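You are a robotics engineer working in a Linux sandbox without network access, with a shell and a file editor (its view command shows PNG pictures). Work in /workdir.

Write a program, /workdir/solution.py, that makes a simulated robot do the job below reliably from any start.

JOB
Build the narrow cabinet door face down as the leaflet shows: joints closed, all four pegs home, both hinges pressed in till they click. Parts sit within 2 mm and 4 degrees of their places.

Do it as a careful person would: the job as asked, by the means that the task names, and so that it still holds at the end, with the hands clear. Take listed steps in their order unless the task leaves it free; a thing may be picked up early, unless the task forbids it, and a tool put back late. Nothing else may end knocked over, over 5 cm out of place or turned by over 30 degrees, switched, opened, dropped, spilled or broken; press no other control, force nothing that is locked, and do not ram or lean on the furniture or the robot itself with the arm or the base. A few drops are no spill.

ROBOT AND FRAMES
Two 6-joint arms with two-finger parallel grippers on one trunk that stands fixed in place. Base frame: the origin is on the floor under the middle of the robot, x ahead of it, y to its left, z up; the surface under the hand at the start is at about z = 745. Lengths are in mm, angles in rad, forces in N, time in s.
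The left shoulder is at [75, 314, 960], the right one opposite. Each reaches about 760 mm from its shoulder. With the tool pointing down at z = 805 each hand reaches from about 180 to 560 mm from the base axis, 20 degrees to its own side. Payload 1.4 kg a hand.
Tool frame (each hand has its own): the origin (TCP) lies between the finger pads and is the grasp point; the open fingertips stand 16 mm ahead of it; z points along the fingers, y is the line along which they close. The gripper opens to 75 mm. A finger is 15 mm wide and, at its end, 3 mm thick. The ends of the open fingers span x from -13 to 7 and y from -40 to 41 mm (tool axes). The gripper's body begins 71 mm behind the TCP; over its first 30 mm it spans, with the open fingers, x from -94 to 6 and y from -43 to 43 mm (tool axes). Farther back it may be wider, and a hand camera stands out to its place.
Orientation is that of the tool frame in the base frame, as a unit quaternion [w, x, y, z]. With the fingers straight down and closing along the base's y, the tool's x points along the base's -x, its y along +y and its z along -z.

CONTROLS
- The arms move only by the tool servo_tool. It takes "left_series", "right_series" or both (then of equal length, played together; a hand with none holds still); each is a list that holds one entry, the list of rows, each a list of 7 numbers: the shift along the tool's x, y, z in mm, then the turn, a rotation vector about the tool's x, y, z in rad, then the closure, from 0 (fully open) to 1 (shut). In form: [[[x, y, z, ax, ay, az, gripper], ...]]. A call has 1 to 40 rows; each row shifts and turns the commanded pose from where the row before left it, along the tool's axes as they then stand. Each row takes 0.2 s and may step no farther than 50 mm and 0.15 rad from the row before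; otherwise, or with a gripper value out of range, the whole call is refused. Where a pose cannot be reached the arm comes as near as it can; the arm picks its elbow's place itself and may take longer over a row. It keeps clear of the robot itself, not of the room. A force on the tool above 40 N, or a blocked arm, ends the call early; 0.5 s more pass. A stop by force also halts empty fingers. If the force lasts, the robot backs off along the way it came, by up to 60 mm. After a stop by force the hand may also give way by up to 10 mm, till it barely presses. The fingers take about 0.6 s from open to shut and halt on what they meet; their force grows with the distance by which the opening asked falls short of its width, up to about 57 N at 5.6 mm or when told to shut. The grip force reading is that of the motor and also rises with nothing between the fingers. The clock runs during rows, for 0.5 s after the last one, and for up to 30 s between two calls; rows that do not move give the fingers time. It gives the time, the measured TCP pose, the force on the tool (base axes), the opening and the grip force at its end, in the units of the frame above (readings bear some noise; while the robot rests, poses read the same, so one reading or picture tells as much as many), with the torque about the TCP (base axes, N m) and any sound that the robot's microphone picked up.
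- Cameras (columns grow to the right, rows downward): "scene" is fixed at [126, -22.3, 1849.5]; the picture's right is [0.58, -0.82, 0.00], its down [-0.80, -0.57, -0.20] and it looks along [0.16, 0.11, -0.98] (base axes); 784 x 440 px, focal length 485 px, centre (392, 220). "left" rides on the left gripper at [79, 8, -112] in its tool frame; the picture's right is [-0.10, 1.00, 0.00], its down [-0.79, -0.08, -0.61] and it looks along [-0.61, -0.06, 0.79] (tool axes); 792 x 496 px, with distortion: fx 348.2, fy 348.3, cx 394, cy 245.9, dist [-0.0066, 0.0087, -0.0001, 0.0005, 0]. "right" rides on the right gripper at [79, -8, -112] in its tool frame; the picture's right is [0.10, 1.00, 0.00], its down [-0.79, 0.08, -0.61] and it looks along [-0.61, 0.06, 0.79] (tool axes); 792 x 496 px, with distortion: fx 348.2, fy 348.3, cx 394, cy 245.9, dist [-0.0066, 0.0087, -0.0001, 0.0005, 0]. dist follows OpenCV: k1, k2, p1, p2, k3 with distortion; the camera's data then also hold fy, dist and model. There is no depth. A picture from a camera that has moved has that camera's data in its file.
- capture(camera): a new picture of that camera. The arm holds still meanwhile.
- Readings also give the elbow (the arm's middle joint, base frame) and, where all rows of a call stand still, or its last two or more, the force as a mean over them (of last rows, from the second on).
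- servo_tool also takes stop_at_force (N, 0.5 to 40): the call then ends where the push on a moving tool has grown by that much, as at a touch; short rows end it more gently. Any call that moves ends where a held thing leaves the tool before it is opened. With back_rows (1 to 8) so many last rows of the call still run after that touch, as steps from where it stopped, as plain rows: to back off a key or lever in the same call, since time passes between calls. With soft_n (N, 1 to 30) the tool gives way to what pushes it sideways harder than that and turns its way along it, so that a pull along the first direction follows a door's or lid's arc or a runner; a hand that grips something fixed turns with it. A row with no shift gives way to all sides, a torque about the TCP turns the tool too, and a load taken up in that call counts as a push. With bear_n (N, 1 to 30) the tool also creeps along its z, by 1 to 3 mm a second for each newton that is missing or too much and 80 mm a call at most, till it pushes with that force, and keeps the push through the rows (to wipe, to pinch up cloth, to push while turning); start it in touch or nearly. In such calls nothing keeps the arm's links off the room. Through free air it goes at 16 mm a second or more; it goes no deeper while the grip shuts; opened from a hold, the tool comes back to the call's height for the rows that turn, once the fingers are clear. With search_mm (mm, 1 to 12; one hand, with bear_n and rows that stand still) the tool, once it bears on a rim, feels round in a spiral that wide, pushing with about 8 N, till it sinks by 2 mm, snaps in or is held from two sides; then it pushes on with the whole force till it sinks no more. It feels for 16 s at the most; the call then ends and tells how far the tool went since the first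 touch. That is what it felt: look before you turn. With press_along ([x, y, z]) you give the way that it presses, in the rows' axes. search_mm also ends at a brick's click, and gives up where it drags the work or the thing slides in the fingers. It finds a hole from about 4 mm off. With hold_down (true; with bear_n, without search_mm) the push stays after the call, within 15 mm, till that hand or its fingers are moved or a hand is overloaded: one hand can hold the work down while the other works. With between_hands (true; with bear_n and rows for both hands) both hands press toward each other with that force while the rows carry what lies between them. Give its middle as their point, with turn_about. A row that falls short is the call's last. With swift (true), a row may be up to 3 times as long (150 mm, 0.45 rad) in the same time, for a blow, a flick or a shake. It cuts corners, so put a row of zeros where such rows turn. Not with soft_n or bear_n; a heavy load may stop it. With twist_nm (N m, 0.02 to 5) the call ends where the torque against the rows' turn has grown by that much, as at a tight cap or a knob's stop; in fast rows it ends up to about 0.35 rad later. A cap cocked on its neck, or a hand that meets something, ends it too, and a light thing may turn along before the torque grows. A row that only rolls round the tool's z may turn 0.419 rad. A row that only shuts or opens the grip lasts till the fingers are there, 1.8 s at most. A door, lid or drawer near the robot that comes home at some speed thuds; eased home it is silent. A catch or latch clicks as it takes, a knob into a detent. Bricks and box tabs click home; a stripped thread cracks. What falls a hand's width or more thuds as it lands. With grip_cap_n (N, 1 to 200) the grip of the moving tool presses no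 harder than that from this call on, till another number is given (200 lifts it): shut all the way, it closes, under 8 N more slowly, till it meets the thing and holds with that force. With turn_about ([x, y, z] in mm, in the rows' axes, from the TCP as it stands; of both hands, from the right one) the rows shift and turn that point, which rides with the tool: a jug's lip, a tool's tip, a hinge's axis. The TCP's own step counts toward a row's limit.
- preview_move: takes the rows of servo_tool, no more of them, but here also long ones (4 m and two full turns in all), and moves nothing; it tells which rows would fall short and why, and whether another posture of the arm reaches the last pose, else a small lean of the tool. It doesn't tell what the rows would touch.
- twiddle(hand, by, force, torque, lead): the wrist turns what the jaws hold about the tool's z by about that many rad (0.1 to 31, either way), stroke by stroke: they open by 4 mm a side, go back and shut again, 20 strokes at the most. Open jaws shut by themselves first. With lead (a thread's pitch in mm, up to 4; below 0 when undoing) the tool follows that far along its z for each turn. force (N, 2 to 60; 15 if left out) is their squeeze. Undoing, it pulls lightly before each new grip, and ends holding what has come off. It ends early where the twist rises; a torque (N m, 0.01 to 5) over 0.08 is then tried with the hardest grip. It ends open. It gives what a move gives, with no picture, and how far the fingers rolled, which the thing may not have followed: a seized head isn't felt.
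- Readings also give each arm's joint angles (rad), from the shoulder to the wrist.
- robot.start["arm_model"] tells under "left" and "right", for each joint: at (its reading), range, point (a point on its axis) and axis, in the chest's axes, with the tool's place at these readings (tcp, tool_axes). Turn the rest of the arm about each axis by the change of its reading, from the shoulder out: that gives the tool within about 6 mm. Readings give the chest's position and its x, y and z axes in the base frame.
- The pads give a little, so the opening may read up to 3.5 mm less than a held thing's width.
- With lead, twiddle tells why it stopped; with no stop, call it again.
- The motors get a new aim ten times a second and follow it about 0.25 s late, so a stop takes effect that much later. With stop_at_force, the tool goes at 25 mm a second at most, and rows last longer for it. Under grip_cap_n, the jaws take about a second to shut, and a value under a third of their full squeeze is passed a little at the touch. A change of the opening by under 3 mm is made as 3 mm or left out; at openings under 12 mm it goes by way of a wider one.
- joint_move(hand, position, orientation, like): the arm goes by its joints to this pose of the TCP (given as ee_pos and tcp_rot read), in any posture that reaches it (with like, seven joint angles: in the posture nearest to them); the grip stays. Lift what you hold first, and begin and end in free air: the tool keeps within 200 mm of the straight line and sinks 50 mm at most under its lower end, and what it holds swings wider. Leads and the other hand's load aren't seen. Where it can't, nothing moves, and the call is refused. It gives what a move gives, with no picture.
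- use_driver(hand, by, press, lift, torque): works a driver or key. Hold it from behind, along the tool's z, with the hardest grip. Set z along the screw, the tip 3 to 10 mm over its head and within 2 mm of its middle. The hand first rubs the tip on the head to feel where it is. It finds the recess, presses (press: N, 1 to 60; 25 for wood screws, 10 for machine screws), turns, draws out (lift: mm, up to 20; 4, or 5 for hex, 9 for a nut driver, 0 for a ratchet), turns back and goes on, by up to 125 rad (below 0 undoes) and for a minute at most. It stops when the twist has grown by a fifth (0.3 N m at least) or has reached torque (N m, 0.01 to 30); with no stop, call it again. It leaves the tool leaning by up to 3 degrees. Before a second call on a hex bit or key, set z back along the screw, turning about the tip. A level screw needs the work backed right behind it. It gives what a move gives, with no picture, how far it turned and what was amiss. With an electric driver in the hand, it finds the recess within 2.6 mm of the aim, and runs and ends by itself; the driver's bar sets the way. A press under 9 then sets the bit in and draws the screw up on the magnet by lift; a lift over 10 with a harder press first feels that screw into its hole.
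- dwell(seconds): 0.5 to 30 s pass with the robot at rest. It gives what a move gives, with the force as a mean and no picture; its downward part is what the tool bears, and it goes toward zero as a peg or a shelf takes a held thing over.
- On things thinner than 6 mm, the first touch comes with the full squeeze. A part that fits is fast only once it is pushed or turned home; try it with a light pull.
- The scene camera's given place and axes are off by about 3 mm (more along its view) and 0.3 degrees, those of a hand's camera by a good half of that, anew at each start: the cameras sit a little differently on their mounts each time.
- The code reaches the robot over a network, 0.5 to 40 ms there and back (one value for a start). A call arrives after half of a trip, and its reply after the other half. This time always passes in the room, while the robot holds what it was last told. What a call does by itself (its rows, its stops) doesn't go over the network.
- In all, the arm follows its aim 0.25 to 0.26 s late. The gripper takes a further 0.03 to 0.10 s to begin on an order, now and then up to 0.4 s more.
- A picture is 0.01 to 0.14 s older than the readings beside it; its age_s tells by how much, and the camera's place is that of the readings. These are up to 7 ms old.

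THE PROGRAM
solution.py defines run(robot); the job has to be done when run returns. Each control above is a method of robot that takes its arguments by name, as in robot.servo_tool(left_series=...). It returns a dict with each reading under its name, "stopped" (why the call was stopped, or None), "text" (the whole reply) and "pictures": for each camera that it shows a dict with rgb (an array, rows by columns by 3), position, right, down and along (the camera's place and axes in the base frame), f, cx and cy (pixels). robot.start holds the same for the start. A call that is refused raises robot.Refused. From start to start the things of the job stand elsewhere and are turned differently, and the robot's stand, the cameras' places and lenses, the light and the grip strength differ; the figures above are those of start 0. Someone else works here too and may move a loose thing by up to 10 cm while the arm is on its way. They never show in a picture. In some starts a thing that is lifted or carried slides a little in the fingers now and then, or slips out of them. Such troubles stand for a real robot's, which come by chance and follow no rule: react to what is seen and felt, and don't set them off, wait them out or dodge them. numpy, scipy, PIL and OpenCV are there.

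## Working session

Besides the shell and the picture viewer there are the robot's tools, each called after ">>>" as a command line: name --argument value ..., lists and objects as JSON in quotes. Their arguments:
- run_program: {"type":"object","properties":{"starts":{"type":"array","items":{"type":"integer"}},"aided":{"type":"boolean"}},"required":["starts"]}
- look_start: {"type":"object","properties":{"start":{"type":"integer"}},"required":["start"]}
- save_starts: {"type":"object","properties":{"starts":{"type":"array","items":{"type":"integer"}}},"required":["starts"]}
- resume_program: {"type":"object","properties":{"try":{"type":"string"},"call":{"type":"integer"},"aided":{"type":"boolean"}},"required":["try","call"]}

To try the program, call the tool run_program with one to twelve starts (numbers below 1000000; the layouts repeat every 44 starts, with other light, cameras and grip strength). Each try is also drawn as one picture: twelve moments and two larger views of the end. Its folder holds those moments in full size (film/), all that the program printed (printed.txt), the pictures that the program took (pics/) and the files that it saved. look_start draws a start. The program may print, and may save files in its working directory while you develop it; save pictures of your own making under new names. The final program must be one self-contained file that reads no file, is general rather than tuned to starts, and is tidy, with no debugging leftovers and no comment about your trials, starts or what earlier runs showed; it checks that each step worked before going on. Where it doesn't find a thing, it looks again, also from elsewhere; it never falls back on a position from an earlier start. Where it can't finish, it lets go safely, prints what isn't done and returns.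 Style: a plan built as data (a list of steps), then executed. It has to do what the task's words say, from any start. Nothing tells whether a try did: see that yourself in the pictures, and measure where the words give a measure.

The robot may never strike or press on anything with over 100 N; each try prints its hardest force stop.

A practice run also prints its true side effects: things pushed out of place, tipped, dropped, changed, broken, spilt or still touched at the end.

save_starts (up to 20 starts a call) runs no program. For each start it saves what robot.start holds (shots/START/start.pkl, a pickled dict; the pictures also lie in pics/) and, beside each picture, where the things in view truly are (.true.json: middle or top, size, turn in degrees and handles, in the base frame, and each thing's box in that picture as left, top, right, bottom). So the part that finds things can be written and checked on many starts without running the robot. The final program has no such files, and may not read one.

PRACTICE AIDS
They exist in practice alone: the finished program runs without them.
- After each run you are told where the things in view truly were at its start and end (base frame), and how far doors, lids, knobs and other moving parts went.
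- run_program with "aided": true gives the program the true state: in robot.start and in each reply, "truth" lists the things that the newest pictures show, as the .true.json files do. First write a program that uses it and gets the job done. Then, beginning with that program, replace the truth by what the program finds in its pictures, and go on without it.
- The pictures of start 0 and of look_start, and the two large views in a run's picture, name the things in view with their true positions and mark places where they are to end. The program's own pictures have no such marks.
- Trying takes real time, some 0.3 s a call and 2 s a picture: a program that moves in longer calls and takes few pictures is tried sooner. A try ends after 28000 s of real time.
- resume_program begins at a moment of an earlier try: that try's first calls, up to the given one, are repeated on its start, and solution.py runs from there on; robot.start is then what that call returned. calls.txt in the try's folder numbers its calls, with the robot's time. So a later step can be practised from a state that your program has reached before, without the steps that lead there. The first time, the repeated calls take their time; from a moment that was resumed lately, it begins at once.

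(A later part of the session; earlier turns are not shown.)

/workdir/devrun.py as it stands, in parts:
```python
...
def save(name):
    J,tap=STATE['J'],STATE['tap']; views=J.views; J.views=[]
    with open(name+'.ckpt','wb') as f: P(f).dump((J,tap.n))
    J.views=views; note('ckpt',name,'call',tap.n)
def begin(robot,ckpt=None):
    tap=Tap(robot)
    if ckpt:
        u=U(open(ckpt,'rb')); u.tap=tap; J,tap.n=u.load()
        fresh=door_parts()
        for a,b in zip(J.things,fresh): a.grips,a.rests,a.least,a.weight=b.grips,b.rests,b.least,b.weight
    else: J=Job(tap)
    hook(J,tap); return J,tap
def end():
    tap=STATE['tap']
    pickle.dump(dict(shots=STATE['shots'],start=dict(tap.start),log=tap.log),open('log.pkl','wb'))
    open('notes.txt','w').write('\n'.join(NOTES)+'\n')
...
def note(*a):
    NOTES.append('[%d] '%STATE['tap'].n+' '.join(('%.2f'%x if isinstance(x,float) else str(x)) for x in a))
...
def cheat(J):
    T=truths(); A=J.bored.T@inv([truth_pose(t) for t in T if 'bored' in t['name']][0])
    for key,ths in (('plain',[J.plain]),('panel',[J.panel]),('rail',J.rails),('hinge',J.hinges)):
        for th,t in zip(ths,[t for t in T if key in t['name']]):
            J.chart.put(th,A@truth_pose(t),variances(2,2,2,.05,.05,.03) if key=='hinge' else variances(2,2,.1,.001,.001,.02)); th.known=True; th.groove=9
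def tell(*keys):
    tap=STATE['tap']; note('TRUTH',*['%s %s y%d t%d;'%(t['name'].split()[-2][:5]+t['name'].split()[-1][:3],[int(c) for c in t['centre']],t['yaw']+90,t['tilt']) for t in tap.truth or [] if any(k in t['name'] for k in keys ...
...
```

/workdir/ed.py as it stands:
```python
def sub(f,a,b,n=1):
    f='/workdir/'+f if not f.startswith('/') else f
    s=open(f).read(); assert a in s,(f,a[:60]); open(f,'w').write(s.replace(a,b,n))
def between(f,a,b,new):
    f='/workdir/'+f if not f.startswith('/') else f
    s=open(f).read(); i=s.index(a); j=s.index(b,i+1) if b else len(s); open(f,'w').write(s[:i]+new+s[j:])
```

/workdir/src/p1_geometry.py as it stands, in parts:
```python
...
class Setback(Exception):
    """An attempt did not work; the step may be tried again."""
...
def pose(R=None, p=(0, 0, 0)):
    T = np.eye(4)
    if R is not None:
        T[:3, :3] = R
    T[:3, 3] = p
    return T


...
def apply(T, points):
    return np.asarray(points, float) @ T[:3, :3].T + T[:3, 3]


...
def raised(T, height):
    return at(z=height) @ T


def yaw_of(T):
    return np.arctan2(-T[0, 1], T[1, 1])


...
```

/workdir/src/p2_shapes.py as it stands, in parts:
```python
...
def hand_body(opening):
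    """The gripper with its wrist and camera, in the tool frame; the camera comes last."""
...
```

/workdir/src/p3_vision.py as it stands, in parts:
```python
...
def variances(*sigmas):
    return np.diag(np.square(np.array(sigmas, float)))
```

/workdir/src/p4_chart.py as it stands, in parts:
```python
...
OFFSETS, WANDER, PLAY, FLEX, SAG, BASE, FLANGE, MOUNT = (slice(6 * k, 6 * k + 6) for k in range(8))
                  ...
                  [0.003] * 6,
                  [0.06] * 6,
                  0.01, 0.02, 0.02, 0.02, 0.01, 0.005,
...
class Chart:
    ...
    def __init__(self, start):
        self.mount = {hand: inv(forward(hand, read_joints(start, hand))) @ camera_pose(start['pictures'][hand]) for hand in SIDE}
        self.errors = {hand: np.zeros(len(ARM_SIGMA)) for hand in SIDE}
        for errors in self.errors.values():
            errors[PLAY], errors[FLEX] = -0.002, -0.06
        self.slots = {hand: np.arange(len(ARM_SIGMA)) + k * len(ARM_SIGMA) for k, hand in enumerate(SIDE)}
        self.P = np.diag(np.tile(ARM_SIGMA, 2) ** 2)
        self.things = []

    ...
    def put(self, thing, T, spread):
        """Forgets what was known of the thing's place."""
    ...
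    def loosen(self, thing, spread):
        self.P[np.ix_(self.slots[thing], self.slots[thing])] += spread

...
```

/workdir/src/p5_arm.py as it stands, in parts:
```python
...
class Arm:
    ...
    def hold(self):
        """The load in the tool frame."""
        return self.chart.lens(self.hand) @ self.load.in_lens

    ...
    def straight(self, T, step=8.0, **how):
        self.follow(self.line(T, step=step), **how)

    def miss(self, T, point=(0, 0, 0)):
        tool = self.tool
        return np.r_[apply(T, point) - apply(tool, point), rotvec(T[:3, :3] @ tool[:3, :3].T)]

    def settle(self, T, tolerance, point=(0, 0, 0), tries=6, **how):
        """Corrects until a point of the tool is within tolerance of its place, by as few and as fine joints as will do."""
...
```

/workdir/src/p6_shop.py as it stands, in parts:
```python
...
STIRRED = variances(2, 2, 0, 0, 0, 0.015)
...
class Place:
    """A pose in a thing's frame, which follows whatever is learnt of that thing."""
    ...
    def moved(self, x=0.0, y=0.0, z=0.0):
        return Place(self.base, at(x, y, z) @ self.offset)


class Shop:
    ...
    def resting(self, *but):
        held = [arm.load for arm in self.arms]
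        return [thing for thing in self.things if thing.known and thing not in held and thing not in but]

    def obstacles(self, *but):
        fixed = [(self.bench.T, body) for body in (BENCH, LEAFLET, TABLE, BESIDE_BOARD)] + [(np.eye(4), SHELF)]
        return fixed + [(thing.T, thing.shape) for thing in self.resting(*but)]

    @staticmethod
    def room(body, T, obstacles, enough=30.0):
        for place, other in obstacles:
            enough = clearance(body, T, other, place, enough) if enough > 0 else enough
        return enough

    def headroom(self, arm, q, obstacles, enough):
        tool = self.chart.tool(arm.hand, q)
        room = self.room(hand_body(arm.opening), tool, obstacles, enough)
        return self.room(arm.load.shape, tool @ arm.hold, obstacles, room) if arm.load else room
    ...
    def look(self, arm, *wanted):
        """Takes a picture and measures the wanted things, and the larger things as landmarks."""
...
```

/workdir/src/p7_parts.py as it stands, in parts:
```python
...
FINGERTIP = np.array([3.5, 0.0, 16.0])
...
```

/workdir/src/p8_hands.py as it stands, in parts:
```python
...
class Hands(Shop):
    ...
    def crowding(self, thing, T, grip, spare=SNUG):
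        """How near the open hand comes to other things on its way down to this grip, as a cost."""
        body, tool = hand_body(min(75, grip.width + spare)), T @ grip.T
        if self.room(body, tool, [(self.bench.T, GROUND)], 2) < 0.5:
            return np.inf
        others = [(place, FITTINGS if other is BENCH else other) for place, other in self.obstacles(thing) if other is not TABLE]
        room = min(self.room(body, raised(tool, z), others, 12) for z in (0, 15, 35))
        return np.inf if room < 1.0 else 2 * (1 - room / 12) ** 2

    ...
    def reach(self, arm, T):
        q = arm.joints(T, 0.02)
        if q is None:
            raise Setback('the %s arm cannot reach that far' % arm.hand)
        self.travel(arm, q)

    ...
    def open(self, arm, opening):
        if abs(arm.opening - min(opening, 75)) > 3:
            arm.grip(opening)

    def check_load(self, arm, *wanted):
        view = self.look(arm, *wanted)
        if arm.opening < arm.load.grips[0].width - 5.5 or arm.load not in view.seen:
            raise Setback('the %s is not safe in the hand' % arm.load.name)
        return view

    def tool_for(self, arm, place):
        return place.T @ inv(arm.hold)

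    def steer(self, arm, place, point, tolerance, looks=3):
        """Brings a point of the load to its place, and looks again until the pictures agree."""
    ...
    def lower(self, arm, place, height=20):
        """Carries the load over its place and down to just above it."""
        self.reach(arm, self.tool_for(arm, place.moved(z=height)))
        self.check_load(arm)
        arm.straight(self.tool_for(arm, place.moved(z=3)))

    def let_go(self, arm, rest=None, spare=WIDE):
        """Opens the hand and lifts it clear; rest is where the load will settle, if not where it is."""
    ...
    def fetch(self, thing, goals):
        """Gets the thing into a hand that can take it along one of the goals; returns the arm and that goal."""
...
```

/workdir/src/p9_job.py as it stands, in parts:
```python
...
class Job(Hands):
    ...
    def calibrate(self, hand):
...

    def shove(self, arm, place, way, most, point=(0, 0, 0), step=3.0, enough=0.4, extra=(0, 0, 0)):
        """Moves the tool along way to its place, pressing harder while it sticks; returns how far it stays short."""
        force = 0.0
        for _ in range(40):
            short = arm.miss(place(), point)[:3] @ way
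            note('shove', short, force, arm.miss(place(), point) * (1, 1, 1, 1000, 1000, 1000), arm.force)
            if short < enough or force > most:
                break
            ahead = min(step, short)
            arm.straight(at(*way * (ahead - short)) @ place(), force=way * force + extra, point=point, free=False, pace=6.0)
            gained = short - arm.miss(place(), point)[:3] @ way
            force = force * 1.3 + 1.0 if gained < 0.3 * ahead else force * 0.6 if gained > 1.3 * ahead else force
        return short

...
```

```bash
cd /workdir && grep -v '^\[[0-9]*\] -\?[0-3] ' runs/014_start0/notes.txt | cut -c1-170; sed -n 2,8p runs/014_start0/notes.txt;  tail -22 runs/014_start48/notes.txt | cut -c1-200 | grep -v '^ *[~^]'
```

```text
[32] ckpt cal call 32
[54] (0, 0, -5) [0.44 0.32 1.23] [ 0.5  0.8  1.3  7.3 -4.3 -2.2] [ 1.03  2.86 -6.56] 3
[56] (0, 0, -12) [ 0.58  0.96 -0.26] [ 0.7  1.1  1.1  7.2 -4.3 -2.1] [ -1.7    0.08 -11.33] 3
[58] (0, 0, -20) [0.51 0.48 1.06] [ 0.7  0.8  1.1  1.5 -0.3 -2.5] [ -1.06   0.51 -18.2 ] 3
[60] (5, 0, -20) [-1.91  2.7   0.69] [ 0.1  1.3  1.1  5.7 -5.9  0.3] [  5.61   3.11 -22.24] 3
[62] (-5, 0, -20) [1.69 5.63 2.22] [ 1.7  5.6  2.2 18.4 -3.7 -0.4] [ -6.32   0.95 -18.92] 0
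[64] (0, 5, -20) [-0.79  3.22  0.95] [-0.1  2.1  1.3 10.9 -6.4  2.1] [  2.07   8.98 -23.29] 2
[66] (0, -5, -20) [2.64 4.88 2.92] [ 2.6  4.9  2.9 11.3 -9.8  0.5] [ -1.03  -3.38 -19.32] 0
[68] (0, 0, -28) [1.34 1.09 1.81] [ 0.7  0.9  1.2  2.6 -0.9 -2. ] [  1.16   2.81 -24.18] 3
[70] (0, 0, -3) [ 0.23 -0.04  0.2 ] [ 1.1  0.7  1.2  0.4 -6.1 -1.3] [ 0.24  0.48 -0.54] 3
[89] (0, 0, -5) [-1.53 -0.75  1.95] [-1.2 -0.6  2.3 -2.4  3.6 -0.9] [ 0.9   1.68 -1.05] 1
[91] (0, 0, -12) [-0.66 -0.41  2.89] [-0.8 -0.6  2.8 -2.2  2.  -0.8] [ 0.63  2.09 -5.53] 2
[93] (0, 0, -20) [-0.89 -1.89  1.86] [-0.9 -1.9  1.9 -2.9  6.4 -1.9] [ -0.73   1.68 -14.06] 1
[95] (5, 0, -20) [-0.37 -2.21  2.97] [-0.3 -2.2  3.  -4.7  0.7 -0.8] [  6.9    1.48 -14.11] 1
[97] (-5, 0, -20) [ 1.39 -1.54  1.58] [ 1.4 -1.5  1.6  0.4 -0.9 -5.4] [ -4.28  -0.96 -17.8 ] 0
[99] (0, 5, -20) [-0.24 -1.82  2.3 ] [-0.3 -1.   2.2 -0.2  2.  -1.3] [  1.97   4.46 -14.72] 1
[101] (0, -5, -20) [ 0.07 -2.32  2.49] [ 0.1 -2.3  2.5 -8.4 -1.  -3. ] [  1.45  -5.36 -14.85] 0
[103] (0, 0, -28) [-0.62 -0.72  2.28] [-0.5 -0.8  2.3 -6.1 -1.9  0.7] [  2.53   0.85 -22.31] 3
[105] (0, 0, -3) [-0.38 -0.53  2.46] [-0.5 -0.6  2.4 -2.6  0.4 -0.6] [-0.71 -0.15 -0.19] 3
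[106] FLEX [-19.9  -2.7  -7.7  -4.6 -13.9  -4.8] [2.3 0.5 1.5 0.6 1.2 4.7] PLAY [-2.98 -1.28  0.21 -0.66 -1.92 -0.92] SAG [-1.95  8.35 14.25  9.59 -0.73 -0.47]
[127] (0, 0, -5) [ 0.97 -0.12  1.53] [ 1.3 -0.1  1.9 -1.3 -2.9 -0.6] [ 0.06 -0.18 -0.28] 2
[129] (0, 0, -12) [ 3.13 -0.87  1.37] [  3.5  -1.1   2.1  -4.4 -11.7   1.7] [ 0.28 -0.72 -4.21] 2
[131] (0, 0, -20) [ 4.19 -1.69  2.38] [  3.9  -1.3   2.1  -5.1 -12.6   1.9] [  1.06  -0.97 -13.23] 2
[133] (5, 0, -20) [ 4.06 -0.35  2.73] [ 3.1 -0.4  2.5 -3.5 -9.1  0. ] [  5.73  -0.59 -14.3 ] 2
[135] (-5, 0, -20) [ 7.67 -0.47  2.32] [  7.7  -0.5   2.3  -7.  -22.5   9.6] [ -2.04  -0.25 -15.88] 0
[137] (0, 5, -20) [ 3.94 -2.76  2.69] [  3.4  -2.1   2.3  -6.3 -11.9  -4.5] [  2.12   3.34 -14.22] 2
[139] (0, -5, -20) [5.2  1.85 2.24] [  3.7  -0.4   2.   -0.6 -12.8  -2.2] [  2.2   -4.22 -15.45] 2
[141] (0, 0, -28) [ 3.65 -2.7   2.23] [  3.6  -2.6   2.   -1.9 -14.8  -4.2] [  2.01   0.24 -22.69] 2
[143] (0, 0, -3) [ 1.72 -1.13  1.78] [ 1.9 -1.4  1.9 -4.4 -5.9  4.2] [ 0.46 -0.49 -0.19] 2
[161] (0, 0, -5) [-0.11  3.05  3.21] [-0.1  3.1  3.1 11.4 -1.4  3. ] [ 0.38 -0.19  0.21] 2
[163] (0, 0, -12) [-1.98  2.35  2.9 ] [-2.   2.5  2.8 16.2  4.9 -0.7] [-0.26  0.53 -4.94] 2
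[165] (0, 0, -20) [-1.67  4.21  2.53] [-1.7  4.2  2.5 16.2  6.5  3.6] [ -0.09   0.12 -14.88] 0
[167] (5, 0, -20) [-2.33  3.02  3.02] [-2.   2.7  2.8 13.   5.1  1.4] [  5.15   0.47 -13.94] 3
[169] (-5, 0, -20) [0.58 3.19 2.13] [0.6 3.3 2.1 9.3 0.3 0.5] [ -3.94   0.31 -15.64] 1
[171] (0, 5, -20) [-1.92  3.04  2.79] [-1.9  3.   2.8 12.7  6.2  0.3] [  1.44   5.01 -13.99] 3
[173] (0, -5, -20) [-1.55  4.18  2.3 ] [-1.7  4.   2.4 13.3  7.3  0.1] [  1.31  -4.24 -15.32] 2
[175] (0, 0, -28) [-1.99  2.46  2.28] [-2.   2.5  2.4 16.2  5.8 -2.4] [  1.06  -0.02 -22.27] 2
[177] (0, 0, -3) [-1.75  3.21  2.99] [-1.9  3.3  3.  11.6  6.4  3.3] [-0.24  0.16 -0.47] 2
[178] FLEX [-12.9  -2.5  -5.   -3.7  -9.7   2. ] [1.9 0.6 1.4 0.5 0.5 3.4] PLAY [-1.53 -0.55  0.18 -0.66 -1.71  0.47] SAG [-0.08  7.93 -1.91  9.63  3.81  0.47]
[46] 3 [ 0.93  2.19 -0.81] [ 1.54  1.77 -0.7 ]
[47] 2 [-0.22  1.12 -1.56] [0.15 0.53 0.49]
[48] 1 [-0.29  0.35 -1.79] [-1.17 -1.09  0.52]
[49] 0 [0.15 0.81 0.44] [-0.35 -0.21 -1.86]
[50] -1 [-0.16  0.67  1.07] [ 0.94  1.52 -2.44]
[51] -2 [0.07 0.32 1.51] [ 1.44  2.29 -1.19]
[52] -3 [0.04 0.29 1.44] [ 1.64  2.31 -1.03]
[50] 0 [-0.35  0.29 -1.57] [-2.25 -1.4  -1.62]
[51] -1 [-0.87 -0.26 -2.6 ] [-2.79 -1.75 -2.58]
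[52] -2 [-0.31 -0.74 -2.28] [ 0.12  1.93 -3.51]
[53] -3 [-0.31 -0.74 -2.34] [ 0.28  1.68 -5.75]
[55] (0, 0, -5) [-0.25 -0.47 -1.98] [ 0.1  0.  -1.3  4.4 -1.  -5.5] [ 2.71  3.08 -6.76] 4
[57] (0, 0, -12) [ 0.73 -1.36 -0.31] [  0.3  -1.8  -1.3  -4.1   7.8 -10.8] [ -2.63  -1.35 -12.7 ] 3
[59] (0, 0, -20) [ 0.78 -2.07  0.1 ] [-0.   0.1 -1.   0.4  1.7 -2.3] [  0.51   0.26 -21.67] 4
[61] (5, 0, -20) [-1.59  2.2  -0.84] [-0.3  0.6 -1.   4.7 -6.4  1.3] [  6.41   1.07 -22.31] 4
[63] (-5, 0, -20) [3.33 1.91 0.27] [ 3.3  1.9  0.3  5.4 -5.1 -4.3] [ -6.51   0.06 -19.3 ] 0
[65] (0, 5, -20) [ 0.1  -1.29 -1.74] [ 0.1 -0.2 -1.3  2.9 -1.1  0.1] [  1.72   5.87 -22.53] 3
[67] (0, -5, -20) [2.87 2.39 0.76] [  2.9   2.4   0.8   0.6 -10.   -2.4] [ -0.88  -5.61 -19.36] 0
[68] Traceback (most recent call last):
  File "solution.py", line 18, in run
    arm.straight(tool(0),force=F,point=FINGERTIP,free=False,pace=10.); a=arm.miss(tool(0),FINGERTIP)
  File "/workdir/src/p5_arm.py", line 137, in straight
    self.follow(self.line(T, step=step), **how)
  File "/workdir/src/p5_arm.py", line 119, in follow
    raise Setback('the %s arm was stopped: %s' % (self.hand, self.reply['stopped']))
p1_geometry.Setback: the right arm was stopped: stopped in row 7 (right hand): the arm was blocked (hand on something outside); the commanded pose is now the measured one
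```

```bash
cd /workdir && python3 - <<'EOF'
from ed import *
sub('src/p4_chart.py',"errors[PLAY], errors[FLEX] = -0.002, -0.06","errors[PLAY], errors[FLEX] = (-0.003, -0.001, -0.001, -0.001, -0.002, -0.001), (-0.14, -0.026, -0.06, -0.04, -0.11, -0.04)")
sub('src/p4_chart.py',"[0.06] * 6,","0.04, 0.01, 0.02, 0.015, 0.03, 0.03,")
sub('src/p5_arm.py','''    def miss(self''','''    def ease(self, way, back=0.6):
        """Stops pressing along way."""
        self.straight(at(*-back * way) @ self.tool, free=False, pace=12.0)

    def miss(self''')
s=open('src/p9_job.py').read(); open('src/p9_job.py','w').write(s[:s.index('    def shove(')])
open('src/p8_hands.py','a').write('''
    # ---- pushing

    def shove(self, arm, tool, way, most, point, step=3.0, enough=0.4):
        """Moves along way toward the pose tool, pressing harder while it sticks; returns how far it stays short."""
        force = 0.0
        for _ in range(45):
            short = arm.miss(tool, point)[:3] @ way
            note('shove', short, force, (arm.miss(tool, point) * (1, 1, 1, 1000, 1000, 1000)).round(1), arm.force)
            if short < enough or force > most:
                break
            ahead = min(step, short + 0.5)
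            arm.straight(at(*way * (ahead - short)) @ tool, force=way * force, point=point, free=False, pace=8.0)
            gained = short - arm.miss(tool, point)[:3] @ way
            force = force * 1.35 + 1.0 if gained < 0.3 * ahead else force * 0.6 if gained > 1.3 * ahead else force
        return short

    def push(self, start, distance, most, spread=70):
        """Pushes along a place's x with the backs of the spread fingers, whose tips begin at that place."""
        options = []
        for arm, pitch in itertools.product(self.arms, np.arange(-40, -14, 5) * DEG):
            R = ry(pitch) @ DOWN
            offset = pose(R, -R @ (0, 0, 16))
            tools = [start.T @ at(x=x, z=z) @ offset for x, z in ((0, 30), (0, 0), (distance, 0))]
            joints = [arm.joints(T, 0.1) for T in tools]
            room = min(self.room(hand_body(spread), T, self.clutter(), 10) for T in tools[:2])
            if all(q is not None for q in joints) and room > 1.5:
                options.append((abs(pitch + 0.55) - room / 20 + np.exp(-(joints[2][2] - 0.5) / 0.3), arm, offset))
        if not options:
            raise Setback('no room to push')
        _, arm, offset = min(options, key=lambda option: option[0])
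        self.open(arm, spread)
        self.reach(arm, raised(start.T @ offset, 30))
        self.look(arm)
        arm.straight(start.T @ offset)
        arm.settle(start.T @ offset, (1.5, 1.5, 1, 0.02, 0.02, 0.012), FINGERTIP)
        way = start.T[:3, 0]
        self.shove(arm, start.T @ at(x=distance) @ offset, way, most, FINGERTIP, 4.0)
        arm.ease(way, 3)
        arm.straight(at(*(-5 * way + 30 * UP)) @ arm.tool, free=False)
        return arm
''')
sub('src/p8_hands.py','''        others = [(place, FITTINGS if other is BENCH else other) for place, other in self.obstacles(thing) if other is not TABLE]
        room = min(''','''        others = self.clutter(thing)
        room = min(''')
sub('src/p8_hands.py','''        others = [(place, FITTINGS if other is BENCH else other) for place, other in self.obstacles(thing) if other is not TABLE]
        return self.room(thing.shape, T, others, room) >= room''','''        return self.room(thing.shape, T, self.clutter(thing), room) >= room''')
sub('src/p6_shop.py','''    @staticmethod
    def room(''','''    def clutter(self, *but):
        """The obstacles that stand up from the board and the table."""
        return [(T, FITTINGS if body is BENCH else body) for T, body in self.obstacles(*but) if body is not TABLE]

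    @staticmethod
    def room(''')
open('src/p9_job.py','a').write('''    def in_door(self, T):
        return inv(self.bored.T) @ T

    def stir(self, *things):
        """Allows for the door's parts having been pushed."""
        for thing in self.resting():
            if thing.joined or thing is self.bored or thing in things:
                self.chart.loosen(thing, STIRRED)

    def report(self):
        note('door', *['%s %s %.1f;' % (t.name[:3], self.in_door(t.T)[:3, 3].round(1), yaw_of(self.in_door(t.T)) / DEG) for t in self.things if t.joined], 'stile', (inv(self.bench.T) @ self.bored.T)[:3, 3].round(1))

    def fit_rail(self, rail, side):
        seat = Place(self.bored, at(-50, 124 * side, 0, np.pi * (side < 0)))
        before, tip = seat.moved(-32, -2 * side), (52 * side, 0, 9.5)
        arm, _ = self.fetch(rail, [[before, seat]])
        self.lower(arm, before)
        self.steer(arm, before.moved(z=1.2), tip, (1.5, 0.7, 0.7, 0.012, 0.012, 0.01))
        point, (ahead, left) = apply(arm.hold, tip), self.bored.T[:3, :2].T
        self.shove(arm, self.tool_for(arm, seat.moved(-25, -2 * side)), ahead, 2, point, enough=1.0)
        for outward in (0.7, 1.8, -0.5):
            self.shove(arm, self.tool_for(arm, seat.moved(-25, outward * side)), left * side, 1.5, point)
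            self.shove(arm, self.tool_for(arm, seat.moved(7, 0.5 * outward * side)), ahead, 8, point)
            arm.ease(ahead)
            self.stir()
            self.check_load(arm)
            depth = self.in_door(arm.tool @ arm.hold)[:3, 3]
            note('depth', depth)
            if depth[0] > -60:
                break
            arm.straight(self.tool_for(arm, seat.moved(-25, depth[1] - 124 * side)), free=False)
        rail.joined = True
        self.let_go(arm)
        self.report()
        tell('rail', 'bored')

    def fit_panel(self):
        goals = [[Place(self.bored, at(x, 0, 0, yaw)) for x in (-110, -72)] for yaw in (0, np.pi)]
        arm, (before, inside) = self.fetch(self.panel, goals)
        self.lower(arm, before)
        self.steer(arm, before.moved(z=1.2), (0, 0, 9), (1.5, 0.7, 0.7, 0.004, 0.012, 0.008))
        ahead = self.bored.T[:3, 0]
        arm.straight(self.tool_for(arm, before.moved(z=-0.5)), free=False)
        self.shove(arm, self.tool_for(arm, inside.moved(z=-0.5)), ahead, 3, arm.hold[:3, 3], enough=2)
        arm.ease(ahead)
        self.panel.joined = True
        self.stir()
        self.let_go(arm, spare=6)
        self.report()
        x = self.in_door(self.panel.T)[0, 3]
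        arm = self.push(Place(self.bored, at(x - 29.5 - 10, 0, 4)), -50 - x + 12, 4)
        self.chart.put(self.panel, self.bored.T @ at(-50, 0, 0), variances(6, 2, 0.1, 0.001, 0.001, 0.02))
        self.stir()
        self.look(arm, self.panel)
        self.report()
        tell('rail', 'bored', 'panel')

    def fit_stile(self):
        tips = [apply(self.in_door(rail.T), (-52 * np.sign(self.in_door(rail.T)[0, 0]), 0, 0)) for rail in self.rails]
        note('tips', tips)
        seat = Place(self.bored, at(-100, np.mean(tips, 0)[1], 0, np.pi))
        before, inside = seat.moved(-32), seat.moved(-16)
        arm, _ = self.fetch(self.plain, [[before, inside]])
        self.lower(arm, before)
        self.steer(arm, before.moved(z=1.2), (0, 0, 9), (1.5, 0.4, 0.7, 0.005, 0.012, 0.005))
        ahead = self.bored.T[:3, 0]
        for aside in (0, 1, -1, 2, -2):
            arm.settle(self.tool_for(arm, seat.moved(-30, aside, 0.3)), (1.5, 0.4, 0.8, 0.006, 0.015, 0.006), arm.hold[:3, 3], free=False)
            short = self.shove(arm, self.tool_for(arm, inside.moved(y=aside, z=-0.3)), ahead, 4, arm.hold[:3, 3], enough=1)
            arm.ease(ahead)
            self.stir()
            self.check_load(arm)
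            T = self.in_door(arm.tool @ arm.hold)
            note('depth', T[:3, 3], yaw_of(T) / DEG)
            self.report()
            if T[0, 3] > -119:
                break
        self.plain.joined = True
        self.let_go(arm, spare=5)
        self.report()
        x = self.in_door(self.plain.T)[0, 3]
        arm = self.push(Place(self.bored, at(x - 26 - 12, 0, 4)), -100 - x + 18, 12)
        self.chart.put(self.plain, seat.T, variances(6, 2, 0.1, 0.001, 0.001, 0.02))
        self.stir()
        self.look(arm, self.plain)
        self.report()
        tell('rail', 'stile', 'panel')
''')
EOF
cat > solution.py <<'EOF'
import sys; sys.path.insert(0,'/workdir')
from devrun import *
def run(robot):
    J,tap=begin(robot)
    try:
        for h in ('right','left'): J.calibrate(h)
        cheat(J); save('cal')
        rails=sorted(J.rails,key=lambda r:-r.T[1,3])
        J.fit_rail(rails[0],1); save('rail1')
        J.fit_rail(rails[1],-1); save('rail2')
        J.fit_panel(); save('panel')
        J.fit_stile(); save('stile')
    except Exception: note(traceback.format_exc())
    finally: end()
EOF
cat > nt.sh <<'EOF'
#!/bin/bash
# notes without shove lines
for r in "$@"; do echo "== $r"; grep -v -e ' shove ' -e '^ *[~^]' -e 'ckpt' /workdir/runs/$r/notes.txt | grep -v '^  File "solution' | cut -c1-230 | tail -${N:-40}; done
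EOF
chmod +x nt.sh
```

```text
(no output)
```

>>> run_program --starts '[0,25]' --aided true

```text
start 0: the program ran to its end; ended at 76 s after 34 calls; force stops 0; side effects: none; picture: runs/015_start0/film.png
truly, at the start (base frame, mm): bored stile middle [501.0, 46.0, 763.0], turned -90.0 degrees; plain stile middle [367.0, 427.0, 763.0], turned -6.0 degrees; door rail middle [266.0, -87.0, 763.0], turned -81.0 degrees; door rail middle [310.0, -289.0, 763.0], turned 90.0 degrees; raised door panel middle [455.0, -239.0, 760.0], turned -90.0 degrees; walnut peg middle [451.0, 326.0, 772.0], turned -90.0 degrees; walnut peg middle [451.0, 281.0, 772.0], turned -90.0 degrees; walnut peg middle [501.0, 326.0, 772.0], turned -90.0 degrees; walnut peg middle [501.0, 281.0, 772.0], turned -90.0 degrees; press-in hinge middle [290.0, 304.0, 790.0], turned -90.0 degrees; press-in hinge middle [224.0, 250.0, 760.0], turned -89.0 degrees; door layout board middle [488.0, 46.0, 756.0], turned -90.0 degrees; cabinet door leaflet middle [651.0, 46.0, 887.0], turned -90.0 degrees
truly, at the end (base frame, mm): bored stile middle [501.0, 46.0, 763.0], turned -90.0 degrees; plain stile middle [367.0, 427.0, 763.0], turned -6.0 degrees; door rail middle [315.0, -139.0, 763.0], turned -81.0 degrees; door rail middle [310.0, -289.0, 763.0], turned 90.0 degrees; raised door panel middle [455.0, -239.0, 760.0], turned -90.0 degrees; walnut peg middle [501.0, 281.0, 772.0], turned -90.0 degrees; press-in hinge middle [290.0, 304.0, 790.0], turned -90.0 degrees; press-in hinge middle [224.0, 250.0, 760.0], turned -89.0 degrees; door layout board middle [488.0, 46.0, 756.0], turned -90.0 degrees; folded orange t-shirt middle [404.0, -531.0, 774.0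], turned -89.0 degrees; folded orange t-shirt middle [412.0, -528.0, 754.0], turned -91.0 degrees; cabinet door leaflet middle [651.0, 46.0, 887.0], turned -90.0 degrees

start 25: the program ran to its end; ended at 162 s after 83 calls; force stops 0; side effects: dr rail1 is still touched; dr rail1 does not stay where it was left; picture: runs/015_start25/film.png
truly, at the start (base frame, mm): bored stile middle [601.0, 96.0, 763.0], turned -90.0 degrees; plain stile middle [496.0, 461.0, 763.0], turned 0.0 degrees; door rail middle [382.0, -84.0, 763.0], turned -170.0 degrees; door rail middle [368.0, -236.0, 763.0], turned -171.0 degrees; raised door panel middle [555.0, -189.0, 760.0], turned -90.0 degrees; walnut peg middle [551.0, 376.0, 772.0], turned -90.0 degrees; walnut peg middle [551.0, 331.0, 772.0], turned -90.0 degrees; walnut peg middle [601.0, 376.0, 772.0], turned -90.0 degrees; press-in hinge middle [391.0, 394.0, 766.0], turned -179.0 degrees; press-in hinge middle [491.0, 389.0, 766.0], turned 20.0 degrees; door layout board middle [588.0, 96.0, 756.0], turned -90.0 degrees
truly, at the end (base frame, mm): bored stile middle [606.0, 94.0, 763.0], turned -90.0 degrees; plain stile middle [496.0, 461.0, 763.0], turned 0.0 degrees; door rail middle [556.0, 218.0, 763.0], turned -90.0 degrees; door rail middle [524.0, -24.0, 786.0], turned 90.0 degrees; raised door panel middle [555.0, -189.0, 760.0], turned -90.0 degrees; walnut peg middle [551.0, 376.0, 772.0], turned -90.0 degrees; walnut peg middle [551.0, 331.0, 772.0], turned -90.0 degrees; walnut peg middle [601.0, 376.0, 772.0], turned -90.0 degrees; walnut peg middle [601.0, 331.0, 772.0], turned -90.0 degrees; press-in hinge middle [491.0, 389.0, 766.0], turned 20.0 degrees; door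 layout board middle [588.0, 96.0, 756.0], turned -90.0 degrees; cabinet door leaflet middle [751.0, 96.0, 887.0], turned -90.0 degrees
```

```bash
cd /workdir && N=14 ./nt.sh 015_start0 015_start25; python3 show.py 015_start25 -l 60 90; rm -f v/a.png; python3 show.py 015_start25 79 83
```

```text
== 015_start0
[34] Traceback (most recent call last):
    J.fit_rail(rails[0],1); save('rail1')
  File "/workdir/src/p9_job.py", line 67, in fit_rail
    arm, _ = self.fetch(rail, [[before, seat]])
  File "/workdir/src/p8_hands.py", line 188, in fetch
    self.take(arm, thing, grip)
  File "/workdir/src/p8_hands.py", line 122, in take
    raise Setback('the %s is not where it was' % thing.name)
p1_geometry.Setback: the rail is not where it was

== 015_start25
[66] depth [-50.25 123.98   0.65]
[69] door rai [-51.  123.7   0.6] -0.1; stile [ 5.4 -1.4  0. ]
[69] TRUTH boredsti [606, 94, 763] y0 t0; doorrai [556, 218, 763] y0 t0; doorrai [368, -236, 763] y-81 t0;
[83] Traceback (most recent call last):
    J.fit_rail(rails[1],-1); save('rail2')
  File "/workdir/src/p9_job.py", line 68, in fit_rail
    self.lower(arm, before)
  File "/workdir/src/p8_hands.py", line 162, in lower
    self.check_load(arm)
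  File "/workdir/src/p8_hands.py", line 144, in check_load
    raise Setback('the %s is not safe in the hand' % arm.load.name)
p1_geometry.Setback: the rail is not safe in the hand

66 l bor:0.92 *rai:0.63 ben:0.85
69 l bor:0.89 pla:0.58 rai:0.73 ben:0.66
73 r bor:0.91 pan:0.84 rai:0.73 hin:0.64 ben:0.96
75 r bor:0.88 pan:0.65 rai:0.73 hin:0.60 ben:0.91
79 r bor:0.94 pan:0.82 rai:0.61 ben:0.79
81 r bor:0.93 pan:0.79 *rai:0.60 ben:0.90
83 r bor:0.87 pan:0.80 *rai:- ben:0.89
```

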